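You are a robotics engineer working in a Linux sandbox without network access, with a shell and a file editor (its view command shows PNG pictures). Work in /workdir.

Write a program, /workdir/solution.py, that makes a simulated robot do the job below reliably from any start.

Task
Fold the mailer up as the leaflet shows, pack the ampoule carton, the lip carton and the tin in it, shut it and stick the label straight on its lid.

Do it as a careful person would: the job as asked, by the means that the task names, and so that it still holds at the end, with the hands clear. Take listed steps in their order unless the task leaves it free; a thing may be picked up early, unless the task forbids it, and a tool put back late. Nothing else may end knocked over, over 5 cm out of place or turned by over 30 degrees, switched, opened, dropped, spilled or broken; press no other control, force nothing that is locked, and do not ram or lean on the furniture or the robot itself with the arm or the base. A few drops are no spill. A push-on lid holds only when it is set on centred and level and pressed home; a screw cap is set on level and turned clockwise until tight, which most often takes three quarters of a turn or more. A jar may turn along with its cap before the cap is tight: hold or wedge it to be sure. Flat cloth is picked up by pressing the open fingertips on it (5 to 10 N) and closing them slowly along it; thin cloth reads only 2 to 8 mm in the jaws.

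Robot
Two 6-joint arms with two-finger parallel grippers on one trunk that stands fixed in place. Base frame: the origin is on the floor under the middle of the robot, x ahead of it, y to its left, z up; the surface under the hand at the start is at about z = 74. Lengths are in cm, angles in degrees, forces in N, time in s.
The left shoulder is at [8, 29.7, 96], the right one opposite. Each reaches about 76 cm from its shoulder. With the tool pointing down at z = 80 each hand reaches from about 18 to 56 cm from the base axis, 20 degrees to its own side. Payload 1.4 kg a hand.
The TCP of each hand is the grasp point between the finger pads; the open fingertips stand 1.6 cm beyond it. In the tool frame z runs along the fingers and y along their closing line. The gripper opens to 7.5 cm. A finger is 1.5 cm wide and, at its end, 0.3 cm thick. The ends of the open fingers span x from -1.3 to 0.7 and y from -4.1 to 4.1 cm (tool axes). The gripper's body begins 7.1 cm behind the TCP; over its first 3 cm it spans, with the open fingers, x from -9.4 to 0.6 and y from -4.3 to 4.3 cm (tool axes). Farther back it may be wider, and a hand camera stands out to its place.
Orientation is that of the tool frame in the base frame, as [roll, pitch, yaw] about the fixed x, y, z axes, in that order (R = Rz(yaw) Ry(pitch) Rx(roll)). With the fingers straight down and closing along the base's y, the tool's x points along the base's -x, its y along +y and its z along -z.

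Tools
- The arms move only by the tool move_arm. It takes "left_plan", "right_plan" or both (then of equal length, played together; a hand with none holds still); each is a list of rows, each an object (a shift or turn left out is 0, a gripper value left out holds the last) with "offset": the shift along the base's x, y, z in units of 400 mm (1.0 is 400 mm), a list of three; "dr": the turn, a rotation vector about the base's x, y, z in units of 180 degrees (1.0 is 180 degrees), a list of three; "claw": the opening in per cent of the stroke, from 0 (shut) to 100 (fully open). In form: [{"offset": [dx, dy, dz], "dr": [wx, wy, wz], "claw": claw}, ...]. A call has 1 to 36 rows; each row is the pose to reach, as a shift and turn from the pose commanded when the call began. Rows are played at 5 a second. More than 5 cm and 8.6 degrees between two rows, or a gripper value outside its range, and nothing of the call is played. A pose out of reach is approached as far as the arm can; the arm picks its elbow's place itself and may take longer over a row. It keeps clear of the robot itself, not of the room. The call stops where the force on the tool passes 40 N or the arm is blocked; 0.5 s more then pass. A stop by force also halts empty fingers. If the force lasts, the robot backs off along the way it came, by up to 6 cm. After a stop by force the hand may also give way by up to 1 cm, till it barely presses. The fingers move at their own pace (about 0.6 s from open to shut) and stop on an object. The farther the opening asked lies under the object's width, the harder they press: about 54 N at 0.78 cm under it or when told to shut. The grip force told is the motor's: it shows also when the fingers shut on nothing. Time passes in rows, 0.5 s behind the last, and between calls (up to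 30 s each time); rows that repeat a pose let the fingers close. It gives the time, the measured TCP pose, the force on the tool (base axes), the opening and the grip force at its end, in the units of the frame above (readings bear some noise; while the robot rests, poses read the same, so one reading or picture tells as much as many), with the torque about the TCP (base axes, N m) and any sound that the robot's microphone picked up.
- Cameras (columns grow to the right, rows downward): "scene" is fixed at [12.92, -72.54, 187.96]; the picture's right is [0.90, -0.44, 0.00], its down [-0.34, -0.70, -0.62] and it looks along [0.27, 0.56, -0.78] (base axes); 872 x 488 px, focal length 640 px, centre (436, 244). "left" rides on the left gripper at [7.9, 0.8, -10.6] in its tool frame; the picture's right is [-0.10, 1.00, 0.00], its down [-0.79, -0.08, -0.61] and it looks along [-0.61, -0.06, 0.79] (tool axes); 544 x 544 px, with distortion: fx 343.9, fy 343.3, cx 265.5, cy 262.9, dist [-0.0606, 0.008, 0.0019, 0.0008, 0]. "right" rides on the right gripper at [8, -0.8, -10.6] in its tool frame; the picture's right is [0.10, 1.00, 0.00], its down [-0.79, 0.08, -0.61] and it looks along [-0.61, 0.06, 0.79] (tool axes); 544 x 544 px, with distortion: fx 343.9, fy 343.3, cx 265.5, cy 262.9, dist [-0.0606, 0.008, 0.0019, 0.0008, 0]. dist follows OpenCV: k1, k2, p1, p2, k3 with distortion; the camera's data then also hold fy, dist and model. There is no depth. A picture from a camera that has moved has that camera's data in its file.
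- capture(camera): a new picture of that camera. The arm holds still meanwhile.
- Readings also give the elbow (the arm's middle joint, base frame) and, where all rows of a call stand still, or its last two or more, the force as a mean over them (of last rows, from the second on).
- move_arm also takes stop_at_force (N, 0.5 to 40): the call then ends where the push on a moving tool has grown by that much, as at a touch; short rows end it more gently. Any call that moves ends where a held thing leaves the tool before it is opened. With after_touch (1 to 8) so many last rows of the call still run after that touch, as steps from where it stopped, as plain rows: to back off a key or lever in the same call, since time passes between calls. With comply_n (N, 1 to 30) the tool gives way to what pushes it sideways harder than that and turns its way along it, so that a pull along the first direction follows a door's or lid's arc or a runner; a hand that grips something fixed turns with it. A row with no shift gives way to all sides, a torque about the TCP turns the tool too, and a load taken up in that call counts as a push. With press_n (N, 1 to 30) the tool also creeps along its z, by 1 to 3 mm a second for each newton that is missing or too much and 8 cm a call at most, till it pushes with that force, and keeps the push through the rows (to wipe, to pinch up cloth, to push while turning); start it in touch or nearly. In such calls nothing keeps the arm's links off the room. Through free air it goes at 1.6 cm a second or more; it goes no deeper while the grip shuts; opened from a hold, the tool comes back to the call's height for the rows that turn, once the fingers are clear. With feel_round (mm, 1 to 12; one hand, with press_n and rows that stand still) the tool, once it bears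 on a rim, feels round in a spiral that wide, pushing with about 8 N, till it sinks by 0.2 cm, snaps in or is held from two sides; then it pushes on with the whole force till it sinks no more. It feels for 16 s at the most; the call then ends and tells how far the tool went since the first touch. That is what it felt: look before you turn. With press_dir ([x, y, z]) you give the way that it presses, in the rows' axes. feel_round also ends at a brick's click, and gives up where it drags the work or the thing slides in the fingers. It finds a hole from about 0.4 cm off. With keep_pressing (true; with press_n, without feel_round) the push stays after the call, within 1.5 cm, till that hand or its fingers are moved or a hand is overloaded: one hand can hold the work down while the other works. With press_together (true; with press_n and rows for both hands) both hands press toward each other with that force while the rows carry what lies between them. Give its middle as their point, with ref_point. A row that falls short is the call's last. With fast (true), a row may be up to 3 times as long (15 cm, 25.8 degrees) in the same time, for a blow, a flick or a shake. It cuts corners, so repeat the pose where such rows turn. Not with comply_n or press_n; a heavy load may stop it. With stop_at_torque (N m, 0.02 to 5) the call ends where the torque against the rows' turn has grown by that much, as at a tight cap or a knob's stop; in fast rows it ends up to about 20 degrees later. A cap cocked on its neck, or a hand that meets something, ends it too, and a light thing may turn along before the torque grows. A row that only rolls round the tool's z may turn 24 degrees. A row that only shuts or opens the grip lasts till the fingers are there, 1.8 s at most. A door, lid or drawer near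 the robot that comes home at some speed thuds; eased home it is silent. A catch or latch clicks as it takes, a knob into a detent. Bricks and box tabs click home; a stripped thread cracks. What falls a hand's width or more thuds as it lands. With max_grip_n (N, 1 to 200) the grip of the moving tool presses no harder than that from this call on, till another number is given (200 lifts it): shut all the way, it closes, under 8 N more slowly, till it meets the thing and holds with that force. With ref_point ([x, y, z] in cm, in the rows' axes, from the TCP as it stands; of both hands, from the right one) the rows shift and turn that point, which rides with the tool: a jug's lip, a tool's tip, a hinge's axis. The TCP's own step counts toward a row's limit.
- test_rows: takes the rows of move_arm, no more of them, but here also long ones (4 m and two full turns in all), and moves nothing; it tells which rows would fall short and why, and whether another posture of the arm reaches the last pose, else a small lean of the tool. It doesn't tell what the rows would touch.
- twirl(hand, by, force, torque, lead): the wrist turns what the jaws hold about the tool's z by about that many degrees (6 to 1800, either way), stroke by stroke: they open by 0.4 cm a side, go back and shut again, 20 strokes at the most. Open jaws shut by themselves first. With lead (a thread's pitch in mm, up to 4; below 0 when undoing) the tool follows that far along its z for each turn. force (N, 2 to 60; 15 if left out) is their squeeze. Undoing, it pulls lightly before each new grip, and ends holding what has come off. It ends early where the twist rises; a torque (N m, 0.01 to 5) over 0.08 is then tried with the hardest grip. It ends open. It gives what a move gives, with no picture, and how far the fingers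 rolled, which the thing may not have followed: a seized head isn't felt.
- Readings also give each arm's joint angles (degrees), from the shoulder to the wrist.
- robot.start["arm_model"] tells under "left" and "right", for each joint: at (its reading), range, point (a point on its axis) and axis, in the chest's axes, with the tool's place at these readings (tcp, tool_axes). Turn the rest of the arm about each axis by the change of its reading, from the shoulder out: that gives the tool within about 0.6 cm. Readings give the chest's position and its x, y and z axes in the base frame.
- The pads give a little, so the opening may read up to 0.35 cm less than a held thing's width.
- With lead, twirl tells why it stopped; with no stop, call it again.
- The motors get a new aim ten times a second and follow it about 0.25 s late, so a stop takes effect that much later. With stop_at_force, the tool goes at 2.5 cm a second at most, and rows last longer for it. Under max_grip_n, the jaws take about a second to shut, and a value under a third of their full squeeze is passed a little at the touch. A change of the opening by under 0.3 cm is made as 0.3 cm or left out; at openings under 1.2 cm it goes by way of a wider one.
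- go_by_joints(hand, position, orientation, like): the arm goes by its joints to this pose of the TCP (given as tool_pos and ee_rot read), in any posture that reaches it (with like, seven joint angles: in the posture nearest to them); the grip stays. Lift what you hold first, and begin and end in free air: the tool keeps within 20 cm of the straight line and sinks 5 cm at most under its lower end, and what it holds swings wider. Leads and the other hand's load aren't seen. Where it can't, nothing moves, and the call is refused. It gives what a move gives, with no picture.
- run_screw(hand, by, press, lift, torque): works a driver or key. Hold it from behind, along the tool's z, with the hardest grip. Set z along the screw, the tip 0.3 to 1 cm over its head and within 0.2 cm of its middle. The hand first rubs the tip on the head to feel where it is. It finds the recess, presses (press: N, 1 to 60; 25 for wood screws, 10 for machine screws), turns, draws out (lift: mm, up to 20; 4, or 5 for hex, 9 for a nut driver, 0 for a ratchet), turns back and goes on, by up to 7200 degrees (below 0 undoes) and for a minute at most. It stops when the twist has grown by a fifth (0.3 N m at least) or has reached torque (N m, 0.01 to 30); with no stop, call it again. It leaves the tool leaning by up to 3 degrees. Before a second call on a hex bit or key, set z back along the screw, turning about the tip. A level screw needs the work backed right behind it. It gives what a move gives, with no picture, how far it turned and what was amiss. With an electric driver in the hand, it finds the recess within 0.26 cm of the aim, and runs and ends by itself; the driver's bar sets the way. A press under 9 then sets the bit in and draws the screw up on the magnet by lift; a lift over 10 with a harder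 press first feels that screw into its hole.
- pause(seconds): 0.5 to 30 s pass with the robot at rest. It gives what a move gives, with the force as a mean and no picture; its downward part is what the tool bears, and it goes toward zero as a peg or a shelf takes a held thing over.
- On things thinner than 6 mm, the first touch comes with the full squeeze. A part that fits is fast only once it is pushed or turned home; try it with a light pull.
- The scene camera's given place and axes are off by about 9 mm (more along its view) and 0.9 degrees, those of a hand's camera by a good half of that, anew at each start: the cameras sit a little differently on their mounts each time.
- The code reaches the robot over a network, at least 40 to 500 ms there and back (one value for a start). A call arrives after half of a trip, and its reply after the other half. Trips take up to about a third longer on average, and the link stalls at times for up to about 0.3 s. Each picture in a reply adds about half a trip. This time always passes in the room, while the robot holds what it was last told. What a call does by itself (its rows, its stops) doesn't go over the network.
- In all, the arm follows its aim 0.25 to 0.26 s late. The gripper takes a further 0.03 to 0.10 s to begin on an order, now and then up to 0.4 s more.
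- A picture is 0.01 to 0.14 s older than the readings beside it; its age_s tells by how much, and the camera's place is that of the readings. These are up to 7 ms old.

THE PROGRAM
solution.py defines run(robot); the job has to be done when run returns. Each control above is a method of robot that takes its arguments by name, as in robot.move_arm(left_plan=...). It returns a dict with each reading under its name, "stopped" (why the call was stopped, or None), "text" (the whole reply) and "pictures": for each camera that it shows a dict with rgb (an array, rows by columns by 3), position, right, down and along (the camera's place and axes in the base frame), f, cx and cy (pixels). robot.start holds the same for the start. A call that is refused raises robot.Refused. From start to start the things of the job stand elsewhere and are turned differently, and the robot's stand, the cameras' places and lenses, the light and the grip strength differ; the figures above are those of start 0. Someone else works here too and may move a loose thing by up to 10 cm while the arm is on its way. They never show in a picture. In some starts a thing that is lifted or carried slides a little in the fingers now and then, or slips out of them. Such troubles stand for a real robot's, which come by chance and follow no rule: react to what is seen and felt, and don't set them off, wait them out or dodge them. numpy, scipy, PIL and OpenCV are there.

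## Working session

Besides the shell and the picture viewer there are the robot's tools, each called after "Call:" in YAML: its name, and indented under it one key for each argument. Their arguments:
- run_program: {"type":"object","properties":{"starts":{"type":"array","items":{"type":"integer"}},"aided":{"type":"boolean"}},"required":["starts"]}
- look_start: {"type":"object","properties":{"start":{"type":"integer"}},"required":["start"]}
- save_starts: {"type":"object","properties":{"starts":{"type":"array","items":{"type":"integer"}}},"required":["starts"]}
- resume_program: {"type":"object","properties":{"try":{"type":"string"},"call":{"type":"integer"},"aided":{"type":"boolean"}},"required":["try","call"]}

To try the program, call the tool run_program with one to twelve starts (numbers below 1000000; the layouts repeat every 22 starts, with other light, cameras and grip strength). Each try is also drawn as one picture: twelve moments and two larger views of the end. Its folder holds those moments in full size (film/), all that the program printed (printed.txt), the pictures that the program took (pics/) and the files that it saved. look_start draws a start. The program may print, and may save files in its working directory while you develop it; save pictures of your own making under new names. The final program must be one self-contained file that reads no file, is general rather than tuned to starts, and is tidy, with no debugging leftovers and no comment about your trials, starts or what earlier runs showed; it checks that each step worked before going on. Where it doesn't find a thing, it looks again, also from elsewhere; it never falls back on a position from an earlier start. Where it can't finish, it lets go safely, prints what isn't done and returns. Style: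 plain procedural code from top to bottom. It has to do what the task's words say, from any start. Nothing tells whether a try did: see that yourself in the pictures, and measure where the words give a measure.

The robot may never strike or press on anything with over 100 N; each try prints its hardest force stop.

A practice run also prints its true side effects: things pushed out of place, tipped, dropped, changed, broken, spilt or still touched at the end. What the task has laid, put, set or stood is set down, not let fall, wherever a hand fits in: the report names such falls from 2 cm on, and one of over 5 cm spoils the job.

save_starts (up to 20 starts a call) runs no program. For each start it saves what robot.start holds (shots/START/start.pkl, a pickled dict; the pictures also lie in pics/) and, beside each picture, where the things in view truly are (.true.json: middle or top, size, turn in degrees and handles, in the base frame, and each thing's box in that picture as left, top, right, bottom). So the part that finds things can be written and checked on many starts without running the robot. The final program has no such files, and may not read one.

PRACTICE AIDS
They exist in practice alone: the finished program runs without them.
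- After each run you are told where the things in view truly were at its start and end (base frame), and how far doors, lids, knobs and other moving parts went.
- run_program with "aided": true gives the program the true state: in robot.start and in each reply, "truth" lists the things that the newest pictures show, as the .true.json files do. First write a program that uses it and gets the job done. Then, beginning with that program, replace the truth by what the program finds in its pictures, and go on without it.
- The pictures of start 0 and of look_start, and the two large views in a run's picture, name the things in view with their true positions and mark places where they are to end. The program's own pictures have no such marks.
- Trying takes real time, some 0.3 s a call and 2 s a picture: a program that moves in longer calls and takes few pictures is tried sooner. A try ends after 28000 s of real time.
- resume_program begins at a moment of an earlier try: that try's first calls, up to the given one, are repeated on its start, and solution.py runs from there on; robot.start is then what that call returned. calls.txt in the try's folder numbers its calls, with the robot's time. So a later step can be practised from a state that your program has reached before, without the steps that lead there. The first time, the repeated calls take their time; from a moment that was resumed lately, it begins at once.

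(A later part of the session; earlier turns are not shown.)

Call:
run_program:
  starts: [0,2,6,9,10,11,15,20]
  aided: true

```text
start 0: the program ran to its end; ended at 410 s after 254 calls; force stops 0; side effects: gift is still touched; gift left inner is still touched; gift left front ear is still touched; picture: runs/071_start0/film.png
truly, at the start (base frame, cm): mailer middle [41.0, 0.2, 74.1], turned -74.0 degrees; ampoule carton middle [59.5, 38.5, 75.2], turned -88.0 degrees; mailer inside top [41.4, 0.3, 74.3], turned -74.0 degrees; lip carton middle [41.5, 38.5, 75.2], turned -88.0 degrees; tin middle [48.8, 38.5, 75.2], turned -90.0 degrees; label middle [50.7, -33.2, 81.5], turned -111.0 degrees; mailer left inner wall middle [35.1, 20.5, 74.1], turned to 0.0 degrees (shut 90.0, open 0.0); mailer left wall top middle [36.1, 17.0, 74.1], turned to 0.0 degrees (shut 90.0, open 0.0); mailer left outer wall middle [37.2, 13.4, 74.1], turned to -0.0 degrees (shut 90.0, open 0.0); mailer left front ear middle [29.0, 9.7, 74.1], turned to -0.0 degrees (shut 90.0, open 0.0); mailer left back ear middle [46.1, 14.6, 74.1], turned to 0.0 degrees (shut 90.0, open 0.0); label feeder middle [54.7, -34.8, 77.7], turned -111.0 degrees; mailer right inner wall middle [46.9, -20.2, 74.1], turned to 0.0 degrees (shut 90.0, open 0.0); mailer right front ear middle [35.9, -14.3, 74.1], turned to -0.0 degrees (shut 90.0, open 0.0); goods tray middle [52.0, 38.5, 74.6], turned -90.0 degrees; mailer right wall top middle [45.8, -16.6, 74.1], turned to 0.0 degrees (shut 90.0, open 0.0)
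truly, at the end (base frame, cm): mailer middle [35.7, -1.6, 75.5], turned -108.0 degrees; ampoule carton middle [59.5, 38.5, 75.2], turned -88.0 degrees; mailer inside top [36.1, -1.7, 75.7], turned -108.0 degrees; lip carton middle [41.5, 38.5, 75.2], turned -88.0 degrees; tin middle [48.8, 38.5, 75.2], turned -90.0 degrees; label middle [50.7, -33.2, 81.5], turned -111.0 degrees; mailer left outer wall middle [39.0, 8.7, 77.5], turned to 88.9 degrees (shut 90.0, open 0.0); mailer left inner wall middle [38.5, 7.0, 78.3], turned to 91.2 degrees (shut 90.0, open 0.0); mailer left front ear middle [35.4, 9.5, 77.8], turned to 89.3 degrees (shut 90.0, open 0.0); mailer left wall top middle [39.1, 8.9, 81.0], turned to 66.8 degrees (shut 90.0, open 0.0); mailer left back ear middle [42.5, 7.2, 77.8], turned to 89.2 degrees (shut 90.0, open 0.0); mailer front wall middle [29.9, 0.8, 78.8], turned to 80.6 degrees (shut 90.0, open 0.0); mailer back wall middle [41.8, -3.1, 78.9], turned to 80.3 degrees (shut 90.0, open 0.0); mailer left lid wing middle [47.2, 8.6, 86.0], turned to 0.1 degrees (shut 90.0, open 0.0); mailer lid middle [43.6, -2.4, 87.5], turned to -0.7 degrees (shut 90.0, open 0.0); mailer right front ear middle [29.0, -10.0, 80.5], turned to 73.9 degrees (shut 90.0, open 0.0)
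truly, parts that move: mailer left inner wall turns from 90 (shut) to 0 (open) degrees: 0 at the start, -0.4 to 109.8 on the way, 91.2 at the end; mailer left wall top turns from 90 (shut) to 0 (open) degrees: 0 at the start, -0.5 to 79.6 on the way, 66.8 at the end; mailer left outer wall turns from 90 (shut) to 0 (open) degrees: -0 at the start, -0 to 90.4 on the way, 88.9 at the end; mailer left front ear turns from 90 (shut) to 0 (open) degrees: -0 at the start, -77.8 to 172 on the way, 89.3 at the end; mailer left back ear turns from 90 (shut) to 0 (open) degrees: 0 at the start, 0 to 172 on the way, 89.2 at the end; mailer right inner wall turns from 90 (shut) to 0 (open) degrees: 0 at the start, -0.1 to 0 on the way, -0 at the end; mailer right front ear turns from 90 (shut) to 0 (open) degrees: -0 at the start, -77.8 to 172 on the way, 73.9 at the end; mailer right wall top turns from 90 (shut) to 0 (open) degrees: 0 at the start, -0.1 to 0 on the way, -0 at the end
Trying again, as a hand was stopped on its way.
Trying again, as a hand was stopped on its way.
Trying again, as a hand was stopped on its way.
Trying again, as a hand was stopped on its way.
Trying again, as a hand was stopped on its way.
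Trying again, as a hand was stopped on its way.
Trying again, as a hand was stopped on its way.
Trying again, as a hand was stopped on its way.

start 2: the program ran to its end; ended at 704 s after 435 calls; force stops 1, the hardest at 40 N; side effects: none; picture: runs/071_start2/film.png
truly, at the start (base frame, cm): mailer middle [33.9, -6.2, 74.1], turned -92.0 degrees; ampoule carton middle [49.5, 28.5, 75.2], turned -88.0 degrees; mailer inside top [34.3, -6.2, 74.3], turned -92.0 degrees; lip carton middle [31.5, 28.5, 75.2], turned -88.0 degrees; tin middle [38.8, 28.5, 75.2], turned -90.0 degrees; label middle [41.7, -43.3, 81.5], turned -69.0 degrees; mailer front wall middle [24.9, -5.9, 74.1], turned to 0.0 degrees (shut 90.0, open 0.0); mailer right front ear middle [24.6, -18.4, 74.1], turned to -0.0 degrees (shut 90.0, open 0.0); mailer left inner wall middle [34.7, 15.0, 74.1], turned to 0.0 degrees (shut 90.0, open 0.0); mailer left wall top middle [34.5, 11.3, 74.1], turned to 0.0 degrees (shut 90.0, open 0.0); mailer right outer wall middle [33.4, -19.9, 74.1], turned to -0.0 degrees (shut 90.0, open 0.0); mailer left front ear middle [25.5, 6.6, 74.1], turned to -0.0 degrees (shut 90.0, open 0.0); mailer left outer wall middle [34.4, 7.6, 74.1], turned to -0.0 degrees (shut 90.0, open 0.0); mailer back wall middle [43.0, -6.5, 74.1], turned to -0.0 degrees (shut 90.0, open 0.0); mailer right wall top middle [33.3, -23.6, 74.1], turned to 0.0 degrees (shut 90.0, open 0.0); mailer right back ear middle [42.4, -19.0, 74.1], turned to 0.0 degrees (shut 90.0, open 0.0)
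truly, at the end (base frame, cm): mailer middle [38.4, 6.5, 74.1], turned -91.0 degrees; ampoule carton middle [49.5, 28.5, 75.2], turned -88.0 degrees; mailer inside top [38.8, 6.5, 74.3], turned -91.0 degrees; lip carton middle [31.5, 28.5, 75.2], turned -88.0 degrees; tin middle [38.8, 28.5, 75.2], turned -90.0 degrees; label middle [41.7, -43.3, 81.5], turned -69.0 degrees; mailer left wall top middle [38.5, 16.6, 81.0], turned to 88.7 degrees (shut 90.0, open 0.0); mailer left lid wing middle [44.8, 18.2, 86.4], turned to 0.1 degrees (shut 90.0, open 0.0); mailer right inner wall middle [38.2, -14.5, 75.2], turned to 6.0 degrees (shut 90.0, open 0.0); mailer left inner wall middle [38.5, 16.2, 77.6], turned to 90.7 degrees (shut 90.0, open 0.0); mailer left outer wall middle [38.5, 16.9, 77.6], turned to 89.6 degrees (shut 90.0, open 0.0); mailer left front ear middle [35.3, 16.6, 77.5], turned to 89.5 degrees (shut 90.0, open 0.0); mailer left back ear middle [41.8, 16.5, 77.5], turned to 89.5 degrees (shut 90.0, open 0.0); mailer right wall top middle [38.2, -10.9, 74.2], turned to 9.8 degrees (shut 90.0, open 0.0); mailer lid middle [44.6, 6.5, 86.4], turned to 0.1 degrees (shut 90.0, open 0.0); mailer front wall middle [32.6, 6.6, 77.5], turned to 88.1 degrees (shut 90.0, open 0.0)
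truly, parts that move: mailer front wall turns from 90 (shut) to 0 (open) degrees: 0 at the start, 0 to 161.3 on the way, 88.1 at the end; mailer right front ear turns from 90 (shut) to 0 (open) degrees: -0 at the start, -77.9 to 172 on the way, 91.6 at the end; mailer left inner wall turns from 90 (shut) to 0 (open) degrees: 0 at the start, 0 to 105.2 on the way, 90.7 at the end; mailer left wall top turns from 90 (shut) to 0 (open) degrees: 0 at the start, 0 to 91.4 on the way, 88.7 at the end; mailer right outer wall turns from 90 (shut) to 0 (open) degrees: -0 at the start, -0 to 13.7 on the way, 0.2 at the end; mailer left front ear turns from 90 (shut) to 0 (open) degrees: -0 at the start, -77.9 to 172 on the way, 89.5 at the end; mailer left outer wall turns from 90 (shut) to 0 (open) degrees: -0 at the start, -0 to 90.4 on the way, 89.6 at the end; mailer back wall turns from 90 (shut) to 0 (open) degrees: -0 at the start, -0.1 to 87.6 on the way, 87.4 at the end
Trying again, as the blank could not be laid straight.
Trying again, as the mailer is not as expected.
Trying again, as the mailer is not as expected.
Trying again, as the mailer is not as expected.
Trying again, as the mailer is not as expected.
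Trying again, as the mailer is not as expected.

start 6: the program ran to its end; ended at 854 s after 441 calls; force stops 1, the hardest at 41 N; side effects: gift front is still touched; picture: runs/071_start6/film.png
truly, at the start (base frame, cm): mailer middle [49.0, -19.3, 74.1], turned -46.0 degrees; ampoule carton middle [66.1, 18.6, 75.2], turned -81.0 degrees; mailer inside top [49.3, -19.0, 74.3], turned -46.0 degrees; lip carton middle [48.3, 16.4, 75.2], turned -81.0 degrees; tin middle [55.5, 17.3, 75.2], turned -83.0 degrees; label middle [56.7, -49.5, 81.5], turned -88.0 degrees; mailer left front ear middle [33.9, -16.4, 74.1], turned to -0.0 degrees (shut 90.0, open 0.0); mailer left wall top middle [36.9, -6.7, 74.1], turned to -0.0 degrees (shut 90.0, open 0.0); mailer left outer wall middle [39.5, -9.4, 74.1], turned to -0.0 degrees (shut 90.0, open 0.0); mailer left inner wall middle [34.4, -4.0, 74.1], turned to 0.0 degrees (shut 90.0, open 0.0); mailer front wall middle [42.5, -25.5, 74.1], turned to 0.0 degrees (shut 90.0, open 0.0); mailer left back ear middle [46.8, -4.1, 74.1], turned to 0.0 degrees (shut 90.0, open 0.0); mailer back wall middle [55.6, -13.0, 74.1], turned to -0.0 degrees (shut 90.0, open 0.0); mailer right front ear middle [51.2, -34.5, 74.1], turned to -0.0 degrees (shut 90.0, open 0.0); mailer left lid wing middle [53.9, 1.6, 74.1], turned to 0.0 degrees (shut 90.0, open 0.0); mailer right outer wall middle [58.5, -29.2, 74.1], turned to -0.0 degrees (shut 90.0, open 0.0)
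truly, at the end (base frame, cm): mailer middle [30.9, -5.8, 73.6], turned -93.0 degrees; ampoule carton middle [66.1, 18.6, 75.2], turned -81.0 degrees; mailer inside top [31.1, -5.8, 73.9], turned -93.0 degrees; lip carton middle [48.3, 16.4, 75.2], turned -81.0 degrees; tin middle [55.5, 17.3, 75.2], turned -83.0 degrees; label middle [56.7, -49.5, 81.5], turned -88.0 degrees; mailer front wall middle [26.8, -5.5, 73.2], turned to 134.0 degrees (shut 90.0, open 0.0); mailer left front ear middle [25.8, 6.4, 74.6], turned to -38.1 degrees (shut 90.0, open 0.0); mailer left outer wall middle [31.5, 7.9, 75.2], turned to 0.4 degrees (shut 90.0, open 0.0); mailer back wall middle [37.7, -6.8, 79.4], turned to -0.9 degrees (shut 90.0, open 0.0); mailer right inner wall middle [29.5, -26.8, 71.7], turned to 0.1 degrees (shut 90.0, open 0.0); mailer right wall top middle [29.8, -23.1, 71.9], turned to 0.7 degrees (shut 90.0, open 0.0); mailer left wall top middle [31.7, 11.6, 75.6], turned to 0.1 degrees (shut 90.0, open 0.0); mailer left back ear middle [38.2, 5.7, 80.8], turned to 0.8 degrees (shut 90.0, open 0.0); mailer right outer wall middle [30.1, -19.4, 72.1], turned to 3.2 degrees (shut 90.0, open 0.0); mailer right front ear middle [25.8, -17.9, 71.7], turned to -9.3 degrees (shut 90.0, open 0.0)
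truly, parts that move: mailer left front ear turns from 90 (shut) to 0 (open) degrees: -0 at the start, -63.7 to 0.6 on the way, -38.1 at the end; mailer left wall top turns from 90 (shut) to 0 (open) degrees: -0 at the start, -0 to 0.1 on the way, 0.1 at the end; mailer left outer wall turns from 90 (shut) to 0 (open) degrees: -0 at the start, -0.1 to 4.4 on the way, 0.4 at the end; mailer left inner wall turns from 90 (shut) to 0 (open) degrees: 0 at the start, -0.1 to 0.1 on the way, 0.1 at the end; mailer front wall turns from 90 (shut) to 0 (open) degrees: 0 at the start, -0.3 to 155.5 on the way, 134 at the end; mailer left back ear turns from 90 (shut) to 0 (open) degrees: 0 at the start, 0 to 1.4 on the way, 0.8 at the end; mailer back wall turns from 90 (shut) to 0 (open) degrees: -0 at the start, -3.1 to 3.3 on the way, -0.9 at the end; mailer right front ear turns from 90 (shut) to 0 (open) degrees: -0 at the start, -63.7 to 5.8 on the way, -9.3 at the end
Trying again, as the mailer is not as expected.
Trying again, as a hand was stopped on its way.
Trying again, as a hand was stopped on its way.
Trying again, as a hand was stopped on its way.
Trying again, as the mailer is not as expected.
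Trying again, as the mailer is not as expected.
Trying again, as the mailer is not as expected.
Trying again, as the mailer is not as expected.
Trying again, as the mailer is not as expected.
Trying again, as the mailer is not as expected.

start 9: the program ran to its end; ended at 504 s after 303 calls; force stops 3, the hardest at 45 N; side effects: gift is still touched; gift left roll is still touched; picture: runs/071_start9/film.png
truly, at the start (base frame, cm): mailer middle [32.8, 0.9, 74.1], turned -99.0 degrees; ampoule carton middle [49.1, 32.3, 75.2], turned -93.0 degrees; mailer inside top [33.2, 0.8, 74.3], turned -99.0 degrees; lip carton middle [31.2, 33.9, 75.2], turned -93.0 degrees; tin middle [38.4, 33.3, 75.2], turned -95.0 degrees; label middle [42.1, -36.4, 81.5], turned -92.0 degrees; mailer front wall middle [23.9, 2.2, 74.1], turned to 0.0 degrees (shut 90.0, open 0.0); mailer right front ear middle [22.1, -10.1, 74.1], turned to -0.0 degrees (shut 90.0, open 0.0); mailer right outer wall middle [30.7, -12.7, 74.1], turned to -0.0 degrees (shut 90.0, open 0.0); mailer left inner wall middle [36.0, 21.8, 74.1], turned to 0.0 degrees (shut 90.0, open 0.0); mailer left wall top middle [35.5, 18.1, 74.1], turned to 0.0 degrees (shut 90.0, open 0.0); mailer left outer wall middle [34.9, 14.4, 74.1], turned to -0.0 degrees (shut 90.0, open 0.0); mailer left front ear middle [25.9, 14.6, 74.1], turned to -0.0 degrees (shut 90.0, open 0.0); mailer back wall middle [41.7, -0.5, 74.1], turned to -0.0 degrees (shut 90.0, open 0.0); mailer right wall top middle [30.1, -16.4, 74.1], turned to 0.0 degrees (shut 90.0, open 0.0); mailer right back ear middle [39.7, -12.9, 74.1], turned to 0.0 degrees (shut 90.0, open 0.0)
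truly, at the end (base frame, cm): mailer middle [34.9, -3.3, 77.7], turned -104.0 degrees; ampoule carton middle [49.1, 32.3, 75.2], turned -93.0 degrees; lip carton middle [31.2, 33.9, 75.2], turned -93.0 degrees; tin middle [38.4, 33.3, 75.2], turned -95.0 degrees; label middle [42.1, -36.4, 81.5], turned -92.0 degrees; mailer left outer wall middle [37.6, 7.3, 77.3], turned to 89.5 degrees (shut 90.0, open 0.0); mailer left inner wall middle [37.4, 6.5, 77.9], turned to 102.3 degrees (shut 90.0, open 0.0); mailer left front ear middle [34.5, 7.7, 77.3], turned to 89.5 degrees (shut 90.0, open 0.0); mailer left back ear middle [41.0, 6.1, 77.6], turned to 89.5 degrees (shut 90.0, open 0.0); mailer left wall top middle [37.8, 8.2, 80.7], turned to 71.7 degrees (shut 90.0, open 0.0); mailer right lid wing middle [40.4, -11.7, 93.1], turned to 0.3 degrees (shut 90.0, open 0.0); mailer right back ear middle [36.3, -12.6, 84.6], turned to 76.6 degrees (shut 90.0, open 0.0); mailer right wall top middle [30.9, -19.2, 83.6], turned to 0.0 degrees (shut 90.0, open 0.0); mailer right front ear middle [29.6, -11.2, 84.4], turned to 73.1 degrees (shut 90.0, open 0.0); mailer front wall middle [29.7, -0.8, 80.8], turned to 90.1 degrees (shut 90.0, open 0.0); mailer back wall middle [41.1, -3.7, 80.8], turned to 82.0 degrees (shut 90.0, open 0.0)
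truly, parts that move: mailer front wall turns from 90 (shut) to 0 (open) degrees: 0 at the start, 0 to 161.6 on the way, 90.1 at the end; mailer right front ear turns from 90 (shut) to 0 (open) degrees: -0 at the start, -78.8 to 172 on the way, 73.1 at the end; mailer right outer wall turns from 90 (shut) to 0 (open) degrees: -0 at the start, -0.6 to 0.5 on the way, -0.6 at the end; mailer left inner wall turns from 90 (shut) to 0 (open) degrees: 0 at the start, -0.5 to 110.1 on the way, 102.3 at the end; mailer left wall top turns from 90 (shut) to 0 (open) degrees: 0 at the start, -0.6 to 77.3 on the way, 71.7 at the end; mailer left outer wall turns from 90 (shut) to 0 (open) degrees: -0 at the start, -0 to 90.5 on the way, 89.5 at the end; mailer left front ear turns from 90 (shut) to 0 (open) degrees: -0 at the start, -78.8 to 172 on the way, 89.5 at the end; mailer back wall turns from 90 (shut) to 0 (open) degrees: -0 at the start, -0.1 to 86.2 on the way, 82 at the end
Trying again, as a hand was stopped on its way.
Trying again, as a hand was stopped on its way.
Trying again, as a hand was stopped on its way.
Trying again, as a hand was stopped on its way.
Trying again, as a hand was stopped on its way.
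Trying again, as a hand was stopped on its way.
Trying again, as a hand was stopped on its way.

start 10: the program ran to its end; ended at 713 s after 408 calls; force stops 3, the hardest at 44 N; side effects: none; picture: runs/071_start10/film.png
truly, at the start (base frame, cm): mailer middle [41.5, 10.0, 74.1], turned 138.0 degrees; ampoule carton middle [49.7, 43.6, 75.2], turned -85.0 degrees; mailer inside top [41.2, 9.7, 74.3], turned 138.0 degrees; lip carton middle [31.7, 42.7, 75.2], turned -85.0 degrees; tin middle [39.0, 43.0, 75.2], turned -87.0 degrees; label middle [41.8, -27.6, 81.5], turned -81.0 degrees; label feeder middle [46.1, -27.0, 77.7], turned -81.0 degrees; mailer right front ear middle [38.3, 25.0, 74.1], turned to -0.0 degrees (shut 90.0, open 0.0); mailer right inner wall middle [25.9, 24.3, 74.1], turned to 0.0 degrees (shut 90.0, open 0.0); mailer right wall top middle [28.6, 21.8, 74.1], turned to 0.0 degrees (shut 90.0, open 0.0); mailer right outer wall middle [31.3, 19.3, 74.1], turned to -0.0 degrees (shut 90.0, open 0.0); goods tray middle [42.2, 43.2, 74.6], turned -87.0 degrees; mailer right back ear middle [26.2, 11.9, 74.1], turned to 0.0 degrees (shut 90.0, open 0.0); mailer front wall middle [47.6, 16.7, 74.1], turned to 0.0 degrees (shut 90.0, open 0.0); mailer left lid wing middle [38.0, -11.1, 74.1], turned to 0.0 degrees (shut 90.0, open 0.0); mailer tuck flap middle [23.6, -9.5, 74.1], turned to -0.0 degrees (shut 90.0, open 0.0)
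truly, at the end (base frame, cm): mailer middle [38.0, 0.2, 74.2], turned -100.0 degrees; ampoule carton middle [49.7, 43.6, 75.2], turned -85.0 degrees; mailer inside top [38.4, 0.1, 74.3], turned -100.0 degrees; tin middle [39.0, 43.0, 75.2], turned -87.0 degrees; label middle [48.6, -26.2, 81.5], turned -109.0 degrees; mailer right back ear middle [45.0, -11.0, 76.7], turned to 96.5 degrees (shut 90.0, open 0.0); mailer left back ear middle [48.5, 8.1, 76.7], turned to 95.6 degrees (shut 90.0, open 0.0); mailer right outer wall middle [35.5, -13.4, 74.2], turned to 0.2 degrees (shut 90.0, open 0.0); mailer right wall top middle [34.8, -17.0, 74.2], turned to -0.1 degrees (shut 90.0, open 0.0); mailer back wall middle [46.9, -1.5, 74.1], turned to 0.0 degrees (shut 90.0, open 0.0); mailer left front ear middle [36.5, 11.3, 77.6], turned to 73.3 degrees (shut 90.0, open 0.0); mailer front wall middle [32.2, 1.2, 77.5], turned to 86.0 degrees (shut 90.0, open 0.0); mailer right inner wall middle [34.2, -20.7, 74.2], turned to -0.1 degrees (shut 90.0, open 0.0); mailer right front ear middle [32.9, -8.9, 77.6], turned to 93.1 degrees (shut 90.0, open 0.0); mailer right lid wing middle [53.5, -14.6, 74.2], turned to 0.3 degrees (shut 90.0, open 0.0); mailer left outer wall middle [40.4, 13.7, 74.3], turned to 1.7 degrees (shut 90.0, open 0.0)
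truly, parts that move: mailer right front ear turns from 90 (shut) to 0 (open) degrees: -0 at the start, -78.1 to 172 on the way, 93.1 at the end; mailer right inner wall turns from 90 (shut) to 0 (open) degrees: 0 at the start, -0.4 to 0 on the way, -0.1 at the end; mailer right wall top turns from 90 (shut) to 0 (open) degrees: 0 at the start, -0.6 to 0.1 on the way, -0.1 at the end; mailer right outer wall turns from 90 (shut) to 0 (open) degrees: -0 at the start, -1.5 to 0.7 on the way, 0.2 at the end; mailer right back ear turns from 90 (shut) to 0 (open) degrees: 0 at the start, -0.1 to 172 on the way, 96.5 at the end; mailer front wall turns from 90 (shut) to 0 (open) degrees: 0 at the start, 0 to 161.4 on the way, 86 at the end; mailer left lid wing turns from 90 (shut) to 0 (open) degrees: 0 at the start, 0 to 0.8 on the way, 0.4 at the end; mailer tuck flap turns from 90 (shut) to 0 (open) degrees: -0 at the start, -0 to 1.3 on the way, 0.6 at the end
Trying again, as a hand was stopped on its way.
Trying again, as a hand was stopped on its way.
Trying again, as the right back ear did not come off the table.

start 11: the program ran to its end; ended at 626 s after 374 calls; force stops 14, the hardest at 42 N; side effects: none; picture: runs/071_start11/film.png
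truly, at the start (base frame, cm): mailer middle [47.5, 4.0, 74.1], turned 141.0 degrees; ampoule carton middle [37.2, 31.7, 75.2], turned 149.0 degrees; mailer inside top [47.3, 3.7, 74.3], turned 141.0 degrees; lip carton middle [46.8, 46.8, 75.2], turned 149.0 degrees; tin middle [42.9, 40.7, 75.2], turned 147.0 degrees; label middle [47.3, -34.1, 81.5], turned -83.0 degrees; mailer right inner wall middle [31.0, 17.3, 74.1], turned to 0.0 degrees (shut 90.0, open 0.0); mailer right wall top middle [33.9, 15.0, 74.1], turned to 0.0 degrees (shut 90.0, open 0.0); label feeder middle [51.5, -33.5, 77.7], turned -83.0 degrees; mailer right outer wall middle [36.8, 12.6, 74.1], turned to -0.0 degrees (shut 90.0, open 0.0); mailer right front ear middle [43.3, 18.8, 74.1], turned to -0.0 degrees (shut 90.0, open 0.0); goods tray middle [41.2, 38.0, 74.6], turned 147.0 degrees; mailer tuck flap middle [31.0, -16.6, 74.1], turned to -0.0 degrees (shut 90.0, open 0.0); mailer right back ear middle [32.2, 4.9, 74.1], turned to 0.0 degrees (shut 90.0, open 0.0); mailer left lid wing middle [45.5, -17.3, 74.1], turned to 0.0 degrees (shut 90.0, open 0.0); mailer lid middle [36.3, -10.0, 74.1], turned to -0.0 degrees (shut 90.0, open 0.0)
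truly, at the end (base frame, cm): mailer middle [37.9, -7.4, 74.1], turned -98.0 degrees; ampoule carton middle [37.2, 32.1, 75.2], turned 150.0 degrees; mailer inside top [38.3, -7.4, 74.3], turned -98.0 degrees; label middle [47.3, -34.0, 81.5], turned -83.0 degrees; mailer right back ear middle [45.0, -20.8, 75.0], turned to 19.9 degrees (shut 90.0, open 0.0); mailer left back ear middle [48.0, 1.0, 76.7], turned to 95.9 degrees (shut 90.0, open 0.0); mailer left front ear middle [35.9, 2.9, 77.6], turned to 92.2 degrees (shut 90.0, open 0.0); mailer back wall middle [46.8, -8.6, 74.2], turned to 0.0 degrees (shut 90.0, open 0.0); mailer front wall middle [32.0, -6.6, 77.5], turned to 85.4 degrees (shut 90.0, open 0.0); mailer right wall top middle [35.4, -24.7, 74.2], turned to -0.1 degrees (shut 90.0, open 0.0); mailer right outer wall middle [36.0, -21.0, 74.2], turned to 0.1 degrees (shut 90.0, open 0.0); mailer right inner wall middle [34.9, -28.3, 74.2], turned to -0.1 degrees (shut 90.0, open 0.0); label feeder middle [51.6, -33.5, 77.7], turned -83.0 degrees; mailer right front ear middle [33.1, -16.6, 77.6], turned to 93.3 degrees (shut 90.0, open 0.0); mailer right lid wing middle [54.0, -21.5, 74.2], turned to 0.2 degrees (shut 90.0, open 0.0); mailer left outer wall middle [39.8, 6.2, 74.2], turned to 0.2 degrees (shut 90.0, open 0.0)
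truly, parts that move: mailer right inner wall turns from 90 (shut) to 0 (open) degrees: 0 at the start, -0.1 to 0 on the way, -0.1 at the end; mailer right wall top turns from 90 (shut) to 0 (open) degrees: 0 at the start, -0.1 to 0 on the way, -0.1 at the end; mailer right outer wall turns from 90 (shut) to 0 (open) degrees: -0 at the start, -0 to 0.4 on the way, 0.1 at the end; mailer right front ear turns from 90 (shut) to 0 (open) degrees: -0 at the start, -78.3 to 172 on the way, 93.3 at the end; mailer tuck flap turns from 90 (shut) to 0 (open) degrees: -0 at the start, -0 to 1.3 on the way, 1.3 at the end; mailer right back ear turns from 90 (shut) to 0 (open) degrees: 0 at the start, 0 to 53.4 on the way, 19.9 at the end; mailer left lid wing turns from 90 (shut) to 0 (open) degrees: 0 at the start, 0 to 0.5 on the way, 0.4 at the end; mailer lid turns from 90 (shut) to 0 (open) degrees: -0 at the start, -0.1 to -0 on the way, -0 at the end
Trying again, as a hand was stopped on its way.
Trying again, as a hand was stopped on its way.

start 15: the program ran to its end; ended at 509 s after 296 calls; force stops 0; side effects: gift is still touched; gift left roll is still touched; picture: runs/071_start15/film.png
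truly, at the start (base frame, cm): mailer middle [39.1, -0.8, 74.1], turned -144.0 degrees; ampoule carton middle [49.5, 33.5, 75.2], turned -88.0 degrees; mailer inside top [39.3, -1.1, 74.3], turned -144.0 degrees; lip carton middle [31.5, 33.5, 75.2], turned -88.0 degrees; tin middle [38.8, 33.5, 75.2], turned -90.0 degrees; label middle [41.0, -38.1, 81.5], turned -79.0 degrees; label feeder middle [45.2, -37.3, 77.7], turned -79.0 degrees; goods tray middle [42.0, 33.5, 74.6], turned -90.0 degrees; mailer right lid wing middle [40.2, -22.2, 74.1], turned to 0.0 degrees (shut 90.0, open 0.0); mailer left front ear middle [43.9, 13.8, 74.1], turned to -0.0 degrees (shut 90.0, open 0.0); mailer front wall middle [33.7, 6.5, 74.1], turned to 0.0 degrees (shut 90.0, open 0.0); mailer right back ear middle [34.2, -15.4, 74.1], turned to 0.0 degrees (shut 90.0, open 0.0); mailer right inner wall middle [22.0, -13.3, 74.1], turned to 0.0 degrees (shut 90.0, open 0.0); mailer left outer wall middle [50.2, 7.3, 74.1], turned to -0.0 degrees (shut 90.0, open 0.0); mailer right front ear middle [23.7, -1.0, 74.1], turned to -0.0 degrees (shut 90.0, open 0.0); mailer right wall top middle [24.9, -11.1, 74.1], turned to 0.0 degrees (shut 90.0, open 0.0)
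truly, at the end (base frame, cm): mailer middle [38.2, -2.7, 78.3], turned -102.0 degrees; ampoule carton middle [49.5, 33.5, 75.2], turned -88.0 degrees; mailer inside top [38.6, -2.7, 78.4], turned -102.0 degrees; lip carton middle [31.5, 33.5, 75.2], turned -88.0 degrees; tin middle [38.8, 33.5, 75.2], turned -90.0 degrees; label middle [41.0, -38.1, 81.5], turned -79.0 degrees; mailer left outer wall middle [40.4, 7.9, 77.2], turned to 89.8 degrees (shut 90.0, open 0.0); mailer left inner wall middle [40.3, 7.3, 77.8], turned to 108.6 degrees (shut 90.0, open 0.0); mailer left front ear middle [37.3, 8.2, 77.2], turned to 89.5 degrees (shut 90.0, open 0.0); mailer left wall top middle [40.6, 9.0, 80.6], turned to 69.6 degrees (shut 90.0, open 0.0); mailer left back ear middle [43.9, 6.9, 77.5], turned to 89.6 degrees (shut 90.0, open 0.0); mailer left lid wing middle [48.6, 11.1, 84.7], turned to 0.1 degrees (shut 90.0, open 0.0); mailer front wall middle [32.9, -0.2, 81.3], turned to 89.9 degrees (shut 90.0, open 0.0); mailer back wall middle [44.4, -2.6, 81.4], turned to 82.1 degrees (shut 90.0, open 0.0); mailer right lid wing middle [44.2, -10.0, 94.1], turned to 0.1 degrees (shut 90.0, open 0.0); mailer lid middle [46.4, 0.6, 89.4], turned to -0.7 degrees (shut 90.0, open 0.0)
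truly, parts that move: mailer right lid wing turns from 90 (shut) to 0 (open) degrees: 0 at the start, 0 to 0.1 on the way, 0.1 at the end; mailer left front ear turns from 90 (shut) to 0 (open) degrees: -0 at the start, -77.6 to 172 on the way, 89.5 at the end; mailer front wall turns from 90 (shut) to 0 (open) degrees: 0 at the start, 0 to 161.3 on the way, 89.9 at the end; mailer right back ear turns from 90 (shut) to 0 (open) degrees: 0 at the start, 0 to 172 on the way, 76.6 at the end; mailer right inner wall turns from 90 (shut) to 0 (open) degrees: 0 at the start, -0.1 to 0 on the way, -0.1 at the end; mailer left outer wall turns from 90 (shut) to 0 (open) degrees: -0 at the start, -0.2 to 90.4 on the way, 89.8 at the end; mailer right front ear turns from 90 (shut) to 0 (open) degrees: -0 at the start, -77.6 to 172 on the way, 77.3 at the end; mailer right wall top turns from 90 (shut) to 0 (open) degrees: 0 at the start, -0.2 to 0 on the way, -0.2 at the end
Trying again, as a hand was stopped on its way.
Trying again, as a hand was stopped on its way.
Trying again, as a hand was stopped on its way.
Trying again, as a hand was stopped on its way.
Trying again, as a hand was stopped on its way.
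Trying again, as a hand was stopped on its way.
Trying again, as a hand was stopped on its way.

start 20: the program ran to its end; ended at 501 s after 250 calls; force stops 0; side effects: gift is still touched; gift left roll is still touched; picture: runs/071_start20/film.png
truly, at the start (base frame, cm): mailer middle [47.5, 1.1, 74.1], turned 9.0 degrees; ampoule carton middle [54.5, 43.5, 75.2], turned -88.0 degrees; mailer inside top [47.5, 1.5, 74.3], turned 9.0 degrees; lip carton middle [36.5, 43.5, 75.2], turned -88.0 degrees; tin middle [43.8, 43.5, 75.2], turned -90.0 degrees; label middle [45.9, -29.1, 81.5], turned -95.0 degrees; mailer left inner wall middle [26.6, -2.2, 74.1], turned to 0.0 degrees (shut 90.0, open 0.0); mailer left wall top middle [30.3, -1.6, 74.1], turned to 0.0 degrees (shut 90.0, open 0.0); mailer left outer wall middle [34.0, -1.1, 74.1], turned to -0.0 degrees (shut 90.0, open 0.0); mailer left front ear middle [36.6, -9.7, 74.1], turned to -0.0 degrees (shut 90.0, open 0.0); mailer left back ear middle [33.8, 7.9, 74.1], turned to 0.0 degrees (shut 90.0, open 0.0); mailer left lid wing middle [33.1, 17.0, 74.1], turned to 0.0 degrees (shut 90.0, open 0.0); mailer front wall middle [49.0, -7.8, 74.1], turned to 0.0 degrees (shut 90.0, open 0.0); mailer back wall middle [46.1, 10.1, 74.1], turned to -0.0 degrees (shut 90.0, open 0.0); mailer lid middle [44.7, 18.8, 74.1], turned to -0.0 degrees (shut 90.0, open 0.0); goods tray middle [47.0, 43.5, 74.6], turned -90.0 degrees
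truly, at the end (base frame, cm): mailer middle [34.6, 1.3, 76.1], turned -113.0 degrees; ampoule carton middle [54.5, 43.5, 75.2], turned -88.0 degrees; mailer inside top [35.0, 1.1, 76.3], turned -113.0 degrees; tin middle [43.8, 43.5, 75.2], turned -90.0 degrees; label middle [45.9, -29.1, 81.5], turned -94.0 degrees; mailer left inner wall middle [38.7, 10.6, 77.6], turned to 85.1 degrees (shut 90.0, open 0.0); mailer left outer wall middle [38.9, 11.2, 77.5], turned to 89.6 degrees (shut 90.0, open 0.0); mailer left back ear middle [41.8, 9.6, 77.5], turned to 89.5 degrees (shut 90.0, open 0.0); mailer left front ear middle [36.0, 12.1, 77.3], turned to 89.5 degrees (shut 90.0, open 0.0); mailer left wall top middle [39.1, 11.5, 80.8], turned to 94.9 degrees (shut 90.0, open 0.0); mailer back wall middle [40.2, -0.4, 79.5], turned to 88.0 degrees (shut 90.0, open 0.0); mailer left lid wing middle [45.7, 11.6, 85.9], turned to 0.1 degrees (shut 90.0, open 0.0); mailer front wall middle [29.8, 4.1, 79.4], turned to 91.0 degrees (shut 90.0, open 0.0); mailer right lid wing middle [36.6, -9.5, 90.5], turned to 0.0 degrees (shut 90.0, open 0.0); mailer lid middle [41.2, 1.1, 88.2], turned to -0.2 degrees (shut 90.0, open 0.0); mailer tuck flap middle [42.1, 2.5, 96.6], turned to 0.0 degrees (shut 90.0, open 0.0)
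truly, parts that move: mailer left inner wall turns from 90 (shut) to 0 (open) degrees: 0 at the start, 0 to 106 on the way, 85.1 at the end; mailer left wall top turns from 90 (shut) to 0 (open) degrees: 0 at the start, -0.2 to 95.1 on the way, 94.9 at the end; mailer left outer wall turns from 90 (shut) to 0 (open) degrees: -0 at the start, -0 to 90.3 on the way, 89.6 at the end; mailer left front ear turns from 90 (shut) to 0 (open) degrees: -0 at the start, -78.1 to 172 on the way, 89.5 at the end; mailer left back ear turns from 90 (shut) to 0 (open) degrees: 0 at the start, 0 to 172 on the way, 89.5 at the end; mailer left lid wing turns from 90 (shut) to 0 (open) degrees: 0 at the start, 0 to 0.1 on the way, 0.1 at the end; mailer front wall turns from 90 (shut) to 0 (open) degrees: 0 at the start, 0 to 161.4 on the way, 91 at the end; mailer back wall turns from 90 (shut) to 0 (open) degrees: -0 at the start, -0.1 to 88 on the way, 88 at the end
Trying again, as a hand was stopped on its way.
Trying again, as a hand was stopped on its way.
Trying again, as a hand was stopped on its way.
Trying again, as a hand was stopped on its way.
Trying again, as a hand was stopped on its way.
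Trying again, as a hand was stopped on its way.
Trying again, as a hand was stopped on its way.
Trying again, as a hand was stopped on its way.
Trying again, as a hand was stopped on its way.
```

```bash
cd /workdir; for s in 0 9 15 20; do echo "=== $s"; grep -nE "^==|PRINT|TEXT|BAD|choose|TRAVEL" runs/071_start$s/log.txt | cut -c1-230 | head -24; done
```

```text
=== 0
13:== survey t=17.4
14:== 012_fold_front_wall t=17.4
67:== 050_slide_box_right t=87.8
79:== 062_fold_front_ear_right t=104.5
107:== 088_fold_front_ear_right t=141.3
134:== 113_fold_front_ear_left t=172.3
162:== 139_lift_side_flap_left t=205.4
189:== 161_fold_back_ear_left t=244.4
209:== 178_fold_back_ear_right t=275.4
229:== 195_roll_left_side t=307.6
258:   TEXT  ["left hand out of reach, approached as far as the arm can: row 10 (row 10: the arm would meet the robot's body; short by 0.5 cm and 1.0 degrees)"] [0.7, 2.6, 26.6] [1.3, 0.4, 9.7]
260:PRINT Trying again, as a hand was stopped on its way.
263:   TEXT  ["right hand out of reach, approached as far as the arm can: row 4 (row 4: the arm would meet the robot's body; short by 1.0 cm and 0.0 degrees)"] [1.3, -0.2, 26.5] [2.6, 0.8, -2.6]
265:   TEXT  ["left hand out of reach, approached as far as the arm can: row 1 (row 1: the arm would meet the robot's body; short by 2.3 cm and 1.0 degrees)"] [0.7, -0.4, 26.0] [1.9, 1.6, -2.5]
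267:  TRAVEL right arrive room -2.1 margin 11 cloud 0.6 ball 49 row 0/17 at [10. -6.  6.] table 2.9 beam 0.3 arm 7.4
269:  TRAVEL left arrive room 0.1 margin 7 cloud 0.1 ball 51 row 0/25 at [-11.  -1.   6.] table 2.8 beam 5.8 arm 26.1
270:   TEXT  ["left hand out of reach, approached as far as the arm can: row 1 (row 1: the arm would meet the robot's body; short by 3.4 cm and 1.0 degrees)"] [0.7, -2.2, 26.1] [-2.8, 0.6, -1.9]
272:PRINT Trying again, as a hand was stopped on its way.
275:   TEXT  ["left hand out of reach, approached as far as the arm can: row 1 (row 1: the arm would meet the robot's body; short by 2.3 cm and 1.0 degrees)"] [4.6, 0.6, 25.8] [-3.1, 0.4, -1.5]
277:  TRAVEL left arrive room 0.5 margin 7 cloud 0.5 ball 34 row 0/20 at [-11.  -4.   7.] table 2.7 beam 5.8 arm 26.6
278:   TEXT  ["left hand out of reach, approached as far as the arm can: row 1 (row 1: the arm would meet the robot's body; short by 3.5 cm and 1.0 degrees)"] [3.5, 0.5, 25.6] [-1.7, -0.6, 1.1]
280:PRINT Trying again, as a hand was stopped on its way.
283:   TEXT  ["left hand out of reach, approached as far as the arm can: row 1 (row 1: the arm would meet the robot's body; short by 2.3 cm and 1.0 degrees)"] [-0.4, 0.5, 25.3] [-0.1, -1.1, 1.2]
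285:  TRAVEL left arrive room 0.3 margin 7 cloud 0.3 ball 34 row 0/21 at [-10.  -5.   7.] table 2.4 beam 5.1 arm 26.4
=== 9
13:== survey t=18.8
14:== 012_fold_front_wall t=18.8
63:  choose fold_front_wall r {'u': 6.9, 'lean': 20, 'forward': 3} cost 4.6 margin 28 q3 127 strain 9 room 0.4 (0.0s) cloud 13.6 ball 38 row 13/26 at [31.  3.  8.] table 6.7 beam 0.4
64:  choose hold_down l {'place': (-0.8999999999999999, 4.7), 'lean': 40, 'forward': -20, 'turn': (0, 45)} cost 3.8 margin 16 q3 53 strain 14 room 0.9 (2.1s) cloud 7.0 ball 38 row 4/8 at [-13.  -6.   7.] table 4.6 beam 18.9 arm 1.
73:   TEXT stopped in row 4 (left hand): the force on the tool passed its limit at 40 N (the readings are from after the stop); the commanded pose is now the measured one [] [4.3, 0.2, -0.3] [-1.2, -0.3, -0.1]
82:   TEXT stopped in row 20 (right hand): the force on the tool passed its limit at 45 N (the readings are from after the stop); the commanded pose is now the measured one [] [5.2, -1.7, -0.6] [-4.0, -1.5, 2.6]
87:== 062_slide_box_right t=104.3
101:== 076_fold_front_ear_right t=122.1
102:  choose fold_front_ear r {'lean': 28, 'forward': 0} cost 4.0 margin 25 q3 129 strain 2 room 0.5 (0.0s) cloud 5.8 ball 38 row 10/24 at [30.  1.  8.] table 7.9 beam 0.5
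130:== 102_fold_front_ear_left t=157.4
131:  choose fold_front_ear l {'lean': 12, 'forward': 0} cost 45.3 margin 39 q3 116 strain 2 room -0.9 (0.0s) cloud 11.3 ball 38 row 7/24 at [-31.  -7.   2.] table 11.1 beam -0.8
139:   TEXT  ["left hand out of reach, approached as far as the arm can: row 2 (row 2: the arm would meet the robot's body; short by 0.4 cm and 0.0 degrees)"] [0.0, -0.2, 2.2] [0.5, 0.0, 15.1]
141:PRINT Trying again, as a hand was stopped on its way.
160:== 127_slide_box_right t=197.9
173:== 140_fold_front_ear_left t=220.5
174:  choose fold_front_ear l {'lean': 28, 'forward': 0} cost 73.8 margin 27 q3 128 strain 2 room -1.7 (0.0s) cloud 7.4 ball 38 row 7/24 at [-32.  -8.   2.] table 7.9 beam -0.8
175:  TRAVEL left arrive room 0.4 margin 12 cloud 3.0 ball 47 row 18/19 at [-14.  -9.   5.] table 13.6 beam 1.2 arm 11.8
184:   TEXT  ["left hand out of reach, approached as far as the arm can: row 2 (row 2: the arm would meet the robot's body; short by 1.0 cm and 1.0 degrees)"] [2.1, 1.1, 2.5] [-1.5, 2.5, 14.2]
186:PRINT Trying again, as a hand was stopped on its way.
191:  TRAVEL left arrive room 0.8 margin 8 cloud 11.9 ball 47 row 0/19 at [-12.  -8.   7.] table 22.3 beam 2.4 arm 20.9
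206:== 166_slide_box_right t=266.6
218:== 178_fold_front_ear_left t=288.1
219:  choose fold_front_ear l {'lean': 12, 'forward': 0} cost 85.7 margin 41 q3 112 strain 2 room -2.1 (0.1s) cloud 11.8 ball 38 row 7/24 at [-32.  -8.   2.] table 11.1 beam -0.5
220:  choose hold_front_wall r {'u': 6.2, 'lean': 35} cost 33.3 margin 35 q3 133 strain 7 room -0.5 (0.1s) cloud 1.1 ball 41 row 2/6 at [10. -4.  7.] table 8.1 beam 6.7 arm 2.1
=== 15
13:== survey t=17.5
14:== 012_fold_front_wall t=17.5
63:  choose fold_front_wall r {'u': 6.9, 'lean': 20, 'forward': 3} cost 3.9 margin 29 q3 128 strain 13 room 0.8 (0.0s) cloud 13.3 ball 38 row 13/26 at [31.  3.  8.] table 6.7 beam 0.8
64:  choose hold_down l {'place': (-0.8999999999999999, 4.7), 'lean': 48, 'forward': -20, 'turn': (0, 90)} cost 9.3 margin 18 q3 51 strain 13 room 0.2 (1.8s) cloud 9.6 ball 28 row 4/8 at [-6. -6.  7.] table 0.3 beam 20.9 arm 1.2
73:   TEXT  ['right hand out of reach, approached as far as the arm can: row 3 (row 3: the arm would meet the other arm; short by 0.9 cm and 1.0 degrees)'] [4.9, -1.8, 23.8] [-7.9, -2.6, 1.1]
75:PRINT Trying again, as a hand was stopped on its way.
78:   TEXT  ['right hand out of reach, approached as far as the arm can: row 1 (row 1: the arm would meet the other arm; short by 2.0 cm and 1.0 degrees)'] [5.6, -1.5, 23.9] [-5.4, -3.9, 3.3]
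96:== 069_fold_front_wall t=114.3
113:  choose fold_front_wall r {'u': 2.1, 'lean': 20, 'forward': 3} cost 7.4 margin 36 q3 121 strain 13 room 0.3 (0.1s) cloud 15.7 ball 38 row 13/26 at [30.  1.  8.] table 6.7 beam 1.9
114:  choose hold_down l {'place': (3.9, 4.7), 'lean': 48, 'forward': -20, 'turn': (0, 90)} cost 42.1 margin 19 q3 59 strain 13 room -0.8 (2.3s) cloud 9.7 ball 28 row 4/8 at [-10.  -6.   7.] table 0.3 beam 21.7 arm 1.8
135:== 097_slide_box_right t=181.3
147:== 109_fold_front_ear_right t=198.6
148:  choose fold_front_ear r {'lean': 20, 'forward': 0} cost 4.8 margin 28 q3 127 strain 2 room 0.3 (0.1s) cloud 6.6 ball 38 row 9/24 at [30.  1.  8.] table 9.7 beam 1.9
175:== 134_fold_front_ear_right t=234.7
176:  choose fold_front_ear r {'lean': 12, 'forward': 0} cost 41.5 margin 32 q3 121 strain 2 room -0.8 (0.1s) cloud 8.1 ball 38 row 9/24 at [30.  1.  8.] table 11.1 beam 0.8
177:  TRAVEL right arrive room 1.0 margin 37 cloud 2.4 ball 39 row 2/4 at [12. -7.  7.] table 15.8 beam 2.6 arm 9.0
204:== 159_fold_front_ear_left t=266.5
205:  choose fold_front_ear l {'lean': 28, 'forward': 0} cost 27.7 margin 31 q3 122 strain 2 room -0.4 (0.0s) cloud 7.1 ball 38 row 7/24 at [-31.  -8.   2.] table 7.9 beam 1.2
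206:  TRAVEL left arrive room 1.0 margin 33 cloud 2.6 ball 47 row 3/5 at [-12.  -8.   7.] table 13.6 beam 2.6 arm 4.5
233:== 184_lift_side_flap_left t=300.1
253:== 201_fold_back_ear_left t=331.5
273:== 218_lift_side_flap_left t=362.4
286:== 230_fold_back_ear_right t=382.5
306:== 247_roll_left_side t=414.9
=== 20
13:== survey t=23.2
14:== 012_fold_front_wall t=23.2
115:== 080_slide_box_left t=164.9
127:== 092_fold_front_ear_right t=187.0
154:== 117_fold_front_ear_left t=230.1
181:== 142_lift_side_flap_left t=271.1
201:== 159_fold_back_ear_left t=308.3
221:== 176_fold_back_ear_right t=345.2
222:  choose crease r {'R': 8, 'leans': (25, 35)} cost 18.3 margin 60 q3 111 strain 3 room -0.1 (0.2s) cloud -0.1 ball 46 row 2/21 at [23.  8.  8.] table 6.5 beam 14.9
242:== 193_roll_left_side t=383.8
267:   TEXT stopped in row 4 (left hand): the held thing left the tool; the commanded pose is now the measured one [] [-0.3, -0.3, 0.7] [0.0, 0.0, 0.7]
271:   TEXT  ["left hand out of reach, approached as far as the arm can: row 10 (row 10: the arm would meet the robot's body; short by 2.1 cm and 4.0 degrees)", 'heard: click, click'] [1.5, -1.8, 24.9] [-1.7, -1.5, 12.6]
273:PRINT Trying again, as a hand was stopped on its way.
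276:   TEXT  ["right hand out of reach, approached as far as the arm can: row 4 (row 4: the arm would meet the robot's body; short by 1.2 cm and 0.0 degrees)"] [1.4, -2.6, 23.6] [2.8, 0.7, -5.7]
278:   TEXT  ["left hand out of reach, approached as far as the arm can: row 1 (row 1: the arm would meet the robot's body; short by 2.4 cm and 1.0 degrees)"] [1.5, -2.0, 25.3] [3.4, 2.2, -3.0]
280:  TRAVEL left arrive room -0.0 margin 10 cloud -0.0 ball 49 row 0/20 at [-11.  -1.   3.] table 2.3 beam 5.8 arm 8.2
281:   TEXT  ["left hand out of reach, approached as far as the arm can: row 1 (row 1: the arm would meet the robot's body; short by 3.6 cm and 1.0 degrees)"] [1.4, -1.3, 23.9] [2.5, 2.2, -2.0]
283:PRINT Trying again, as a hand was stopped on its way.
287:   TEXT  ["left hand out of reach, approached as far as the arm can: row 1 (row 1: the arm would meet the robot's body; short by 2.4 cm and 1.0 degrees)"] [2.9, -1.8, 25.5] [0.4, -0.3, -3.6]
289:  TRAVEL left arrive room 0.3 margin 10 cloud 0.3 ball 34 row 0/19 at [-11.  -4.   7.] table 2.3 beam 5.9 arm 8.2
290:   TEXT  ["left hand out of reach, approached as far as the arm can: row 1 (row 1: the arm would meet the robot's body; short by 3.4 cm and 1.0 degrees)"] [2.1, -0.7, 25.2] [0.4, 0.3, -2.9]
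292:PRINT Trying again, as a hand was stopped on its way.
296:   TEXT  ["left hand out of reach, approached as far as the arm can: row 1 (row 1: the arm would meet the robot's body; short by 2.2 cm and 1.0 degrees)"] [2.4, -2.2, 24.5] [0.9, -1.7, -2.3]
298:  TRAVEL left arrive room 0.3 margin 10 cloud 0.3 ball 34 row 0/20 at [-11.  -4.   7.] table 2.2 beam 5.9 arm 8.7
```

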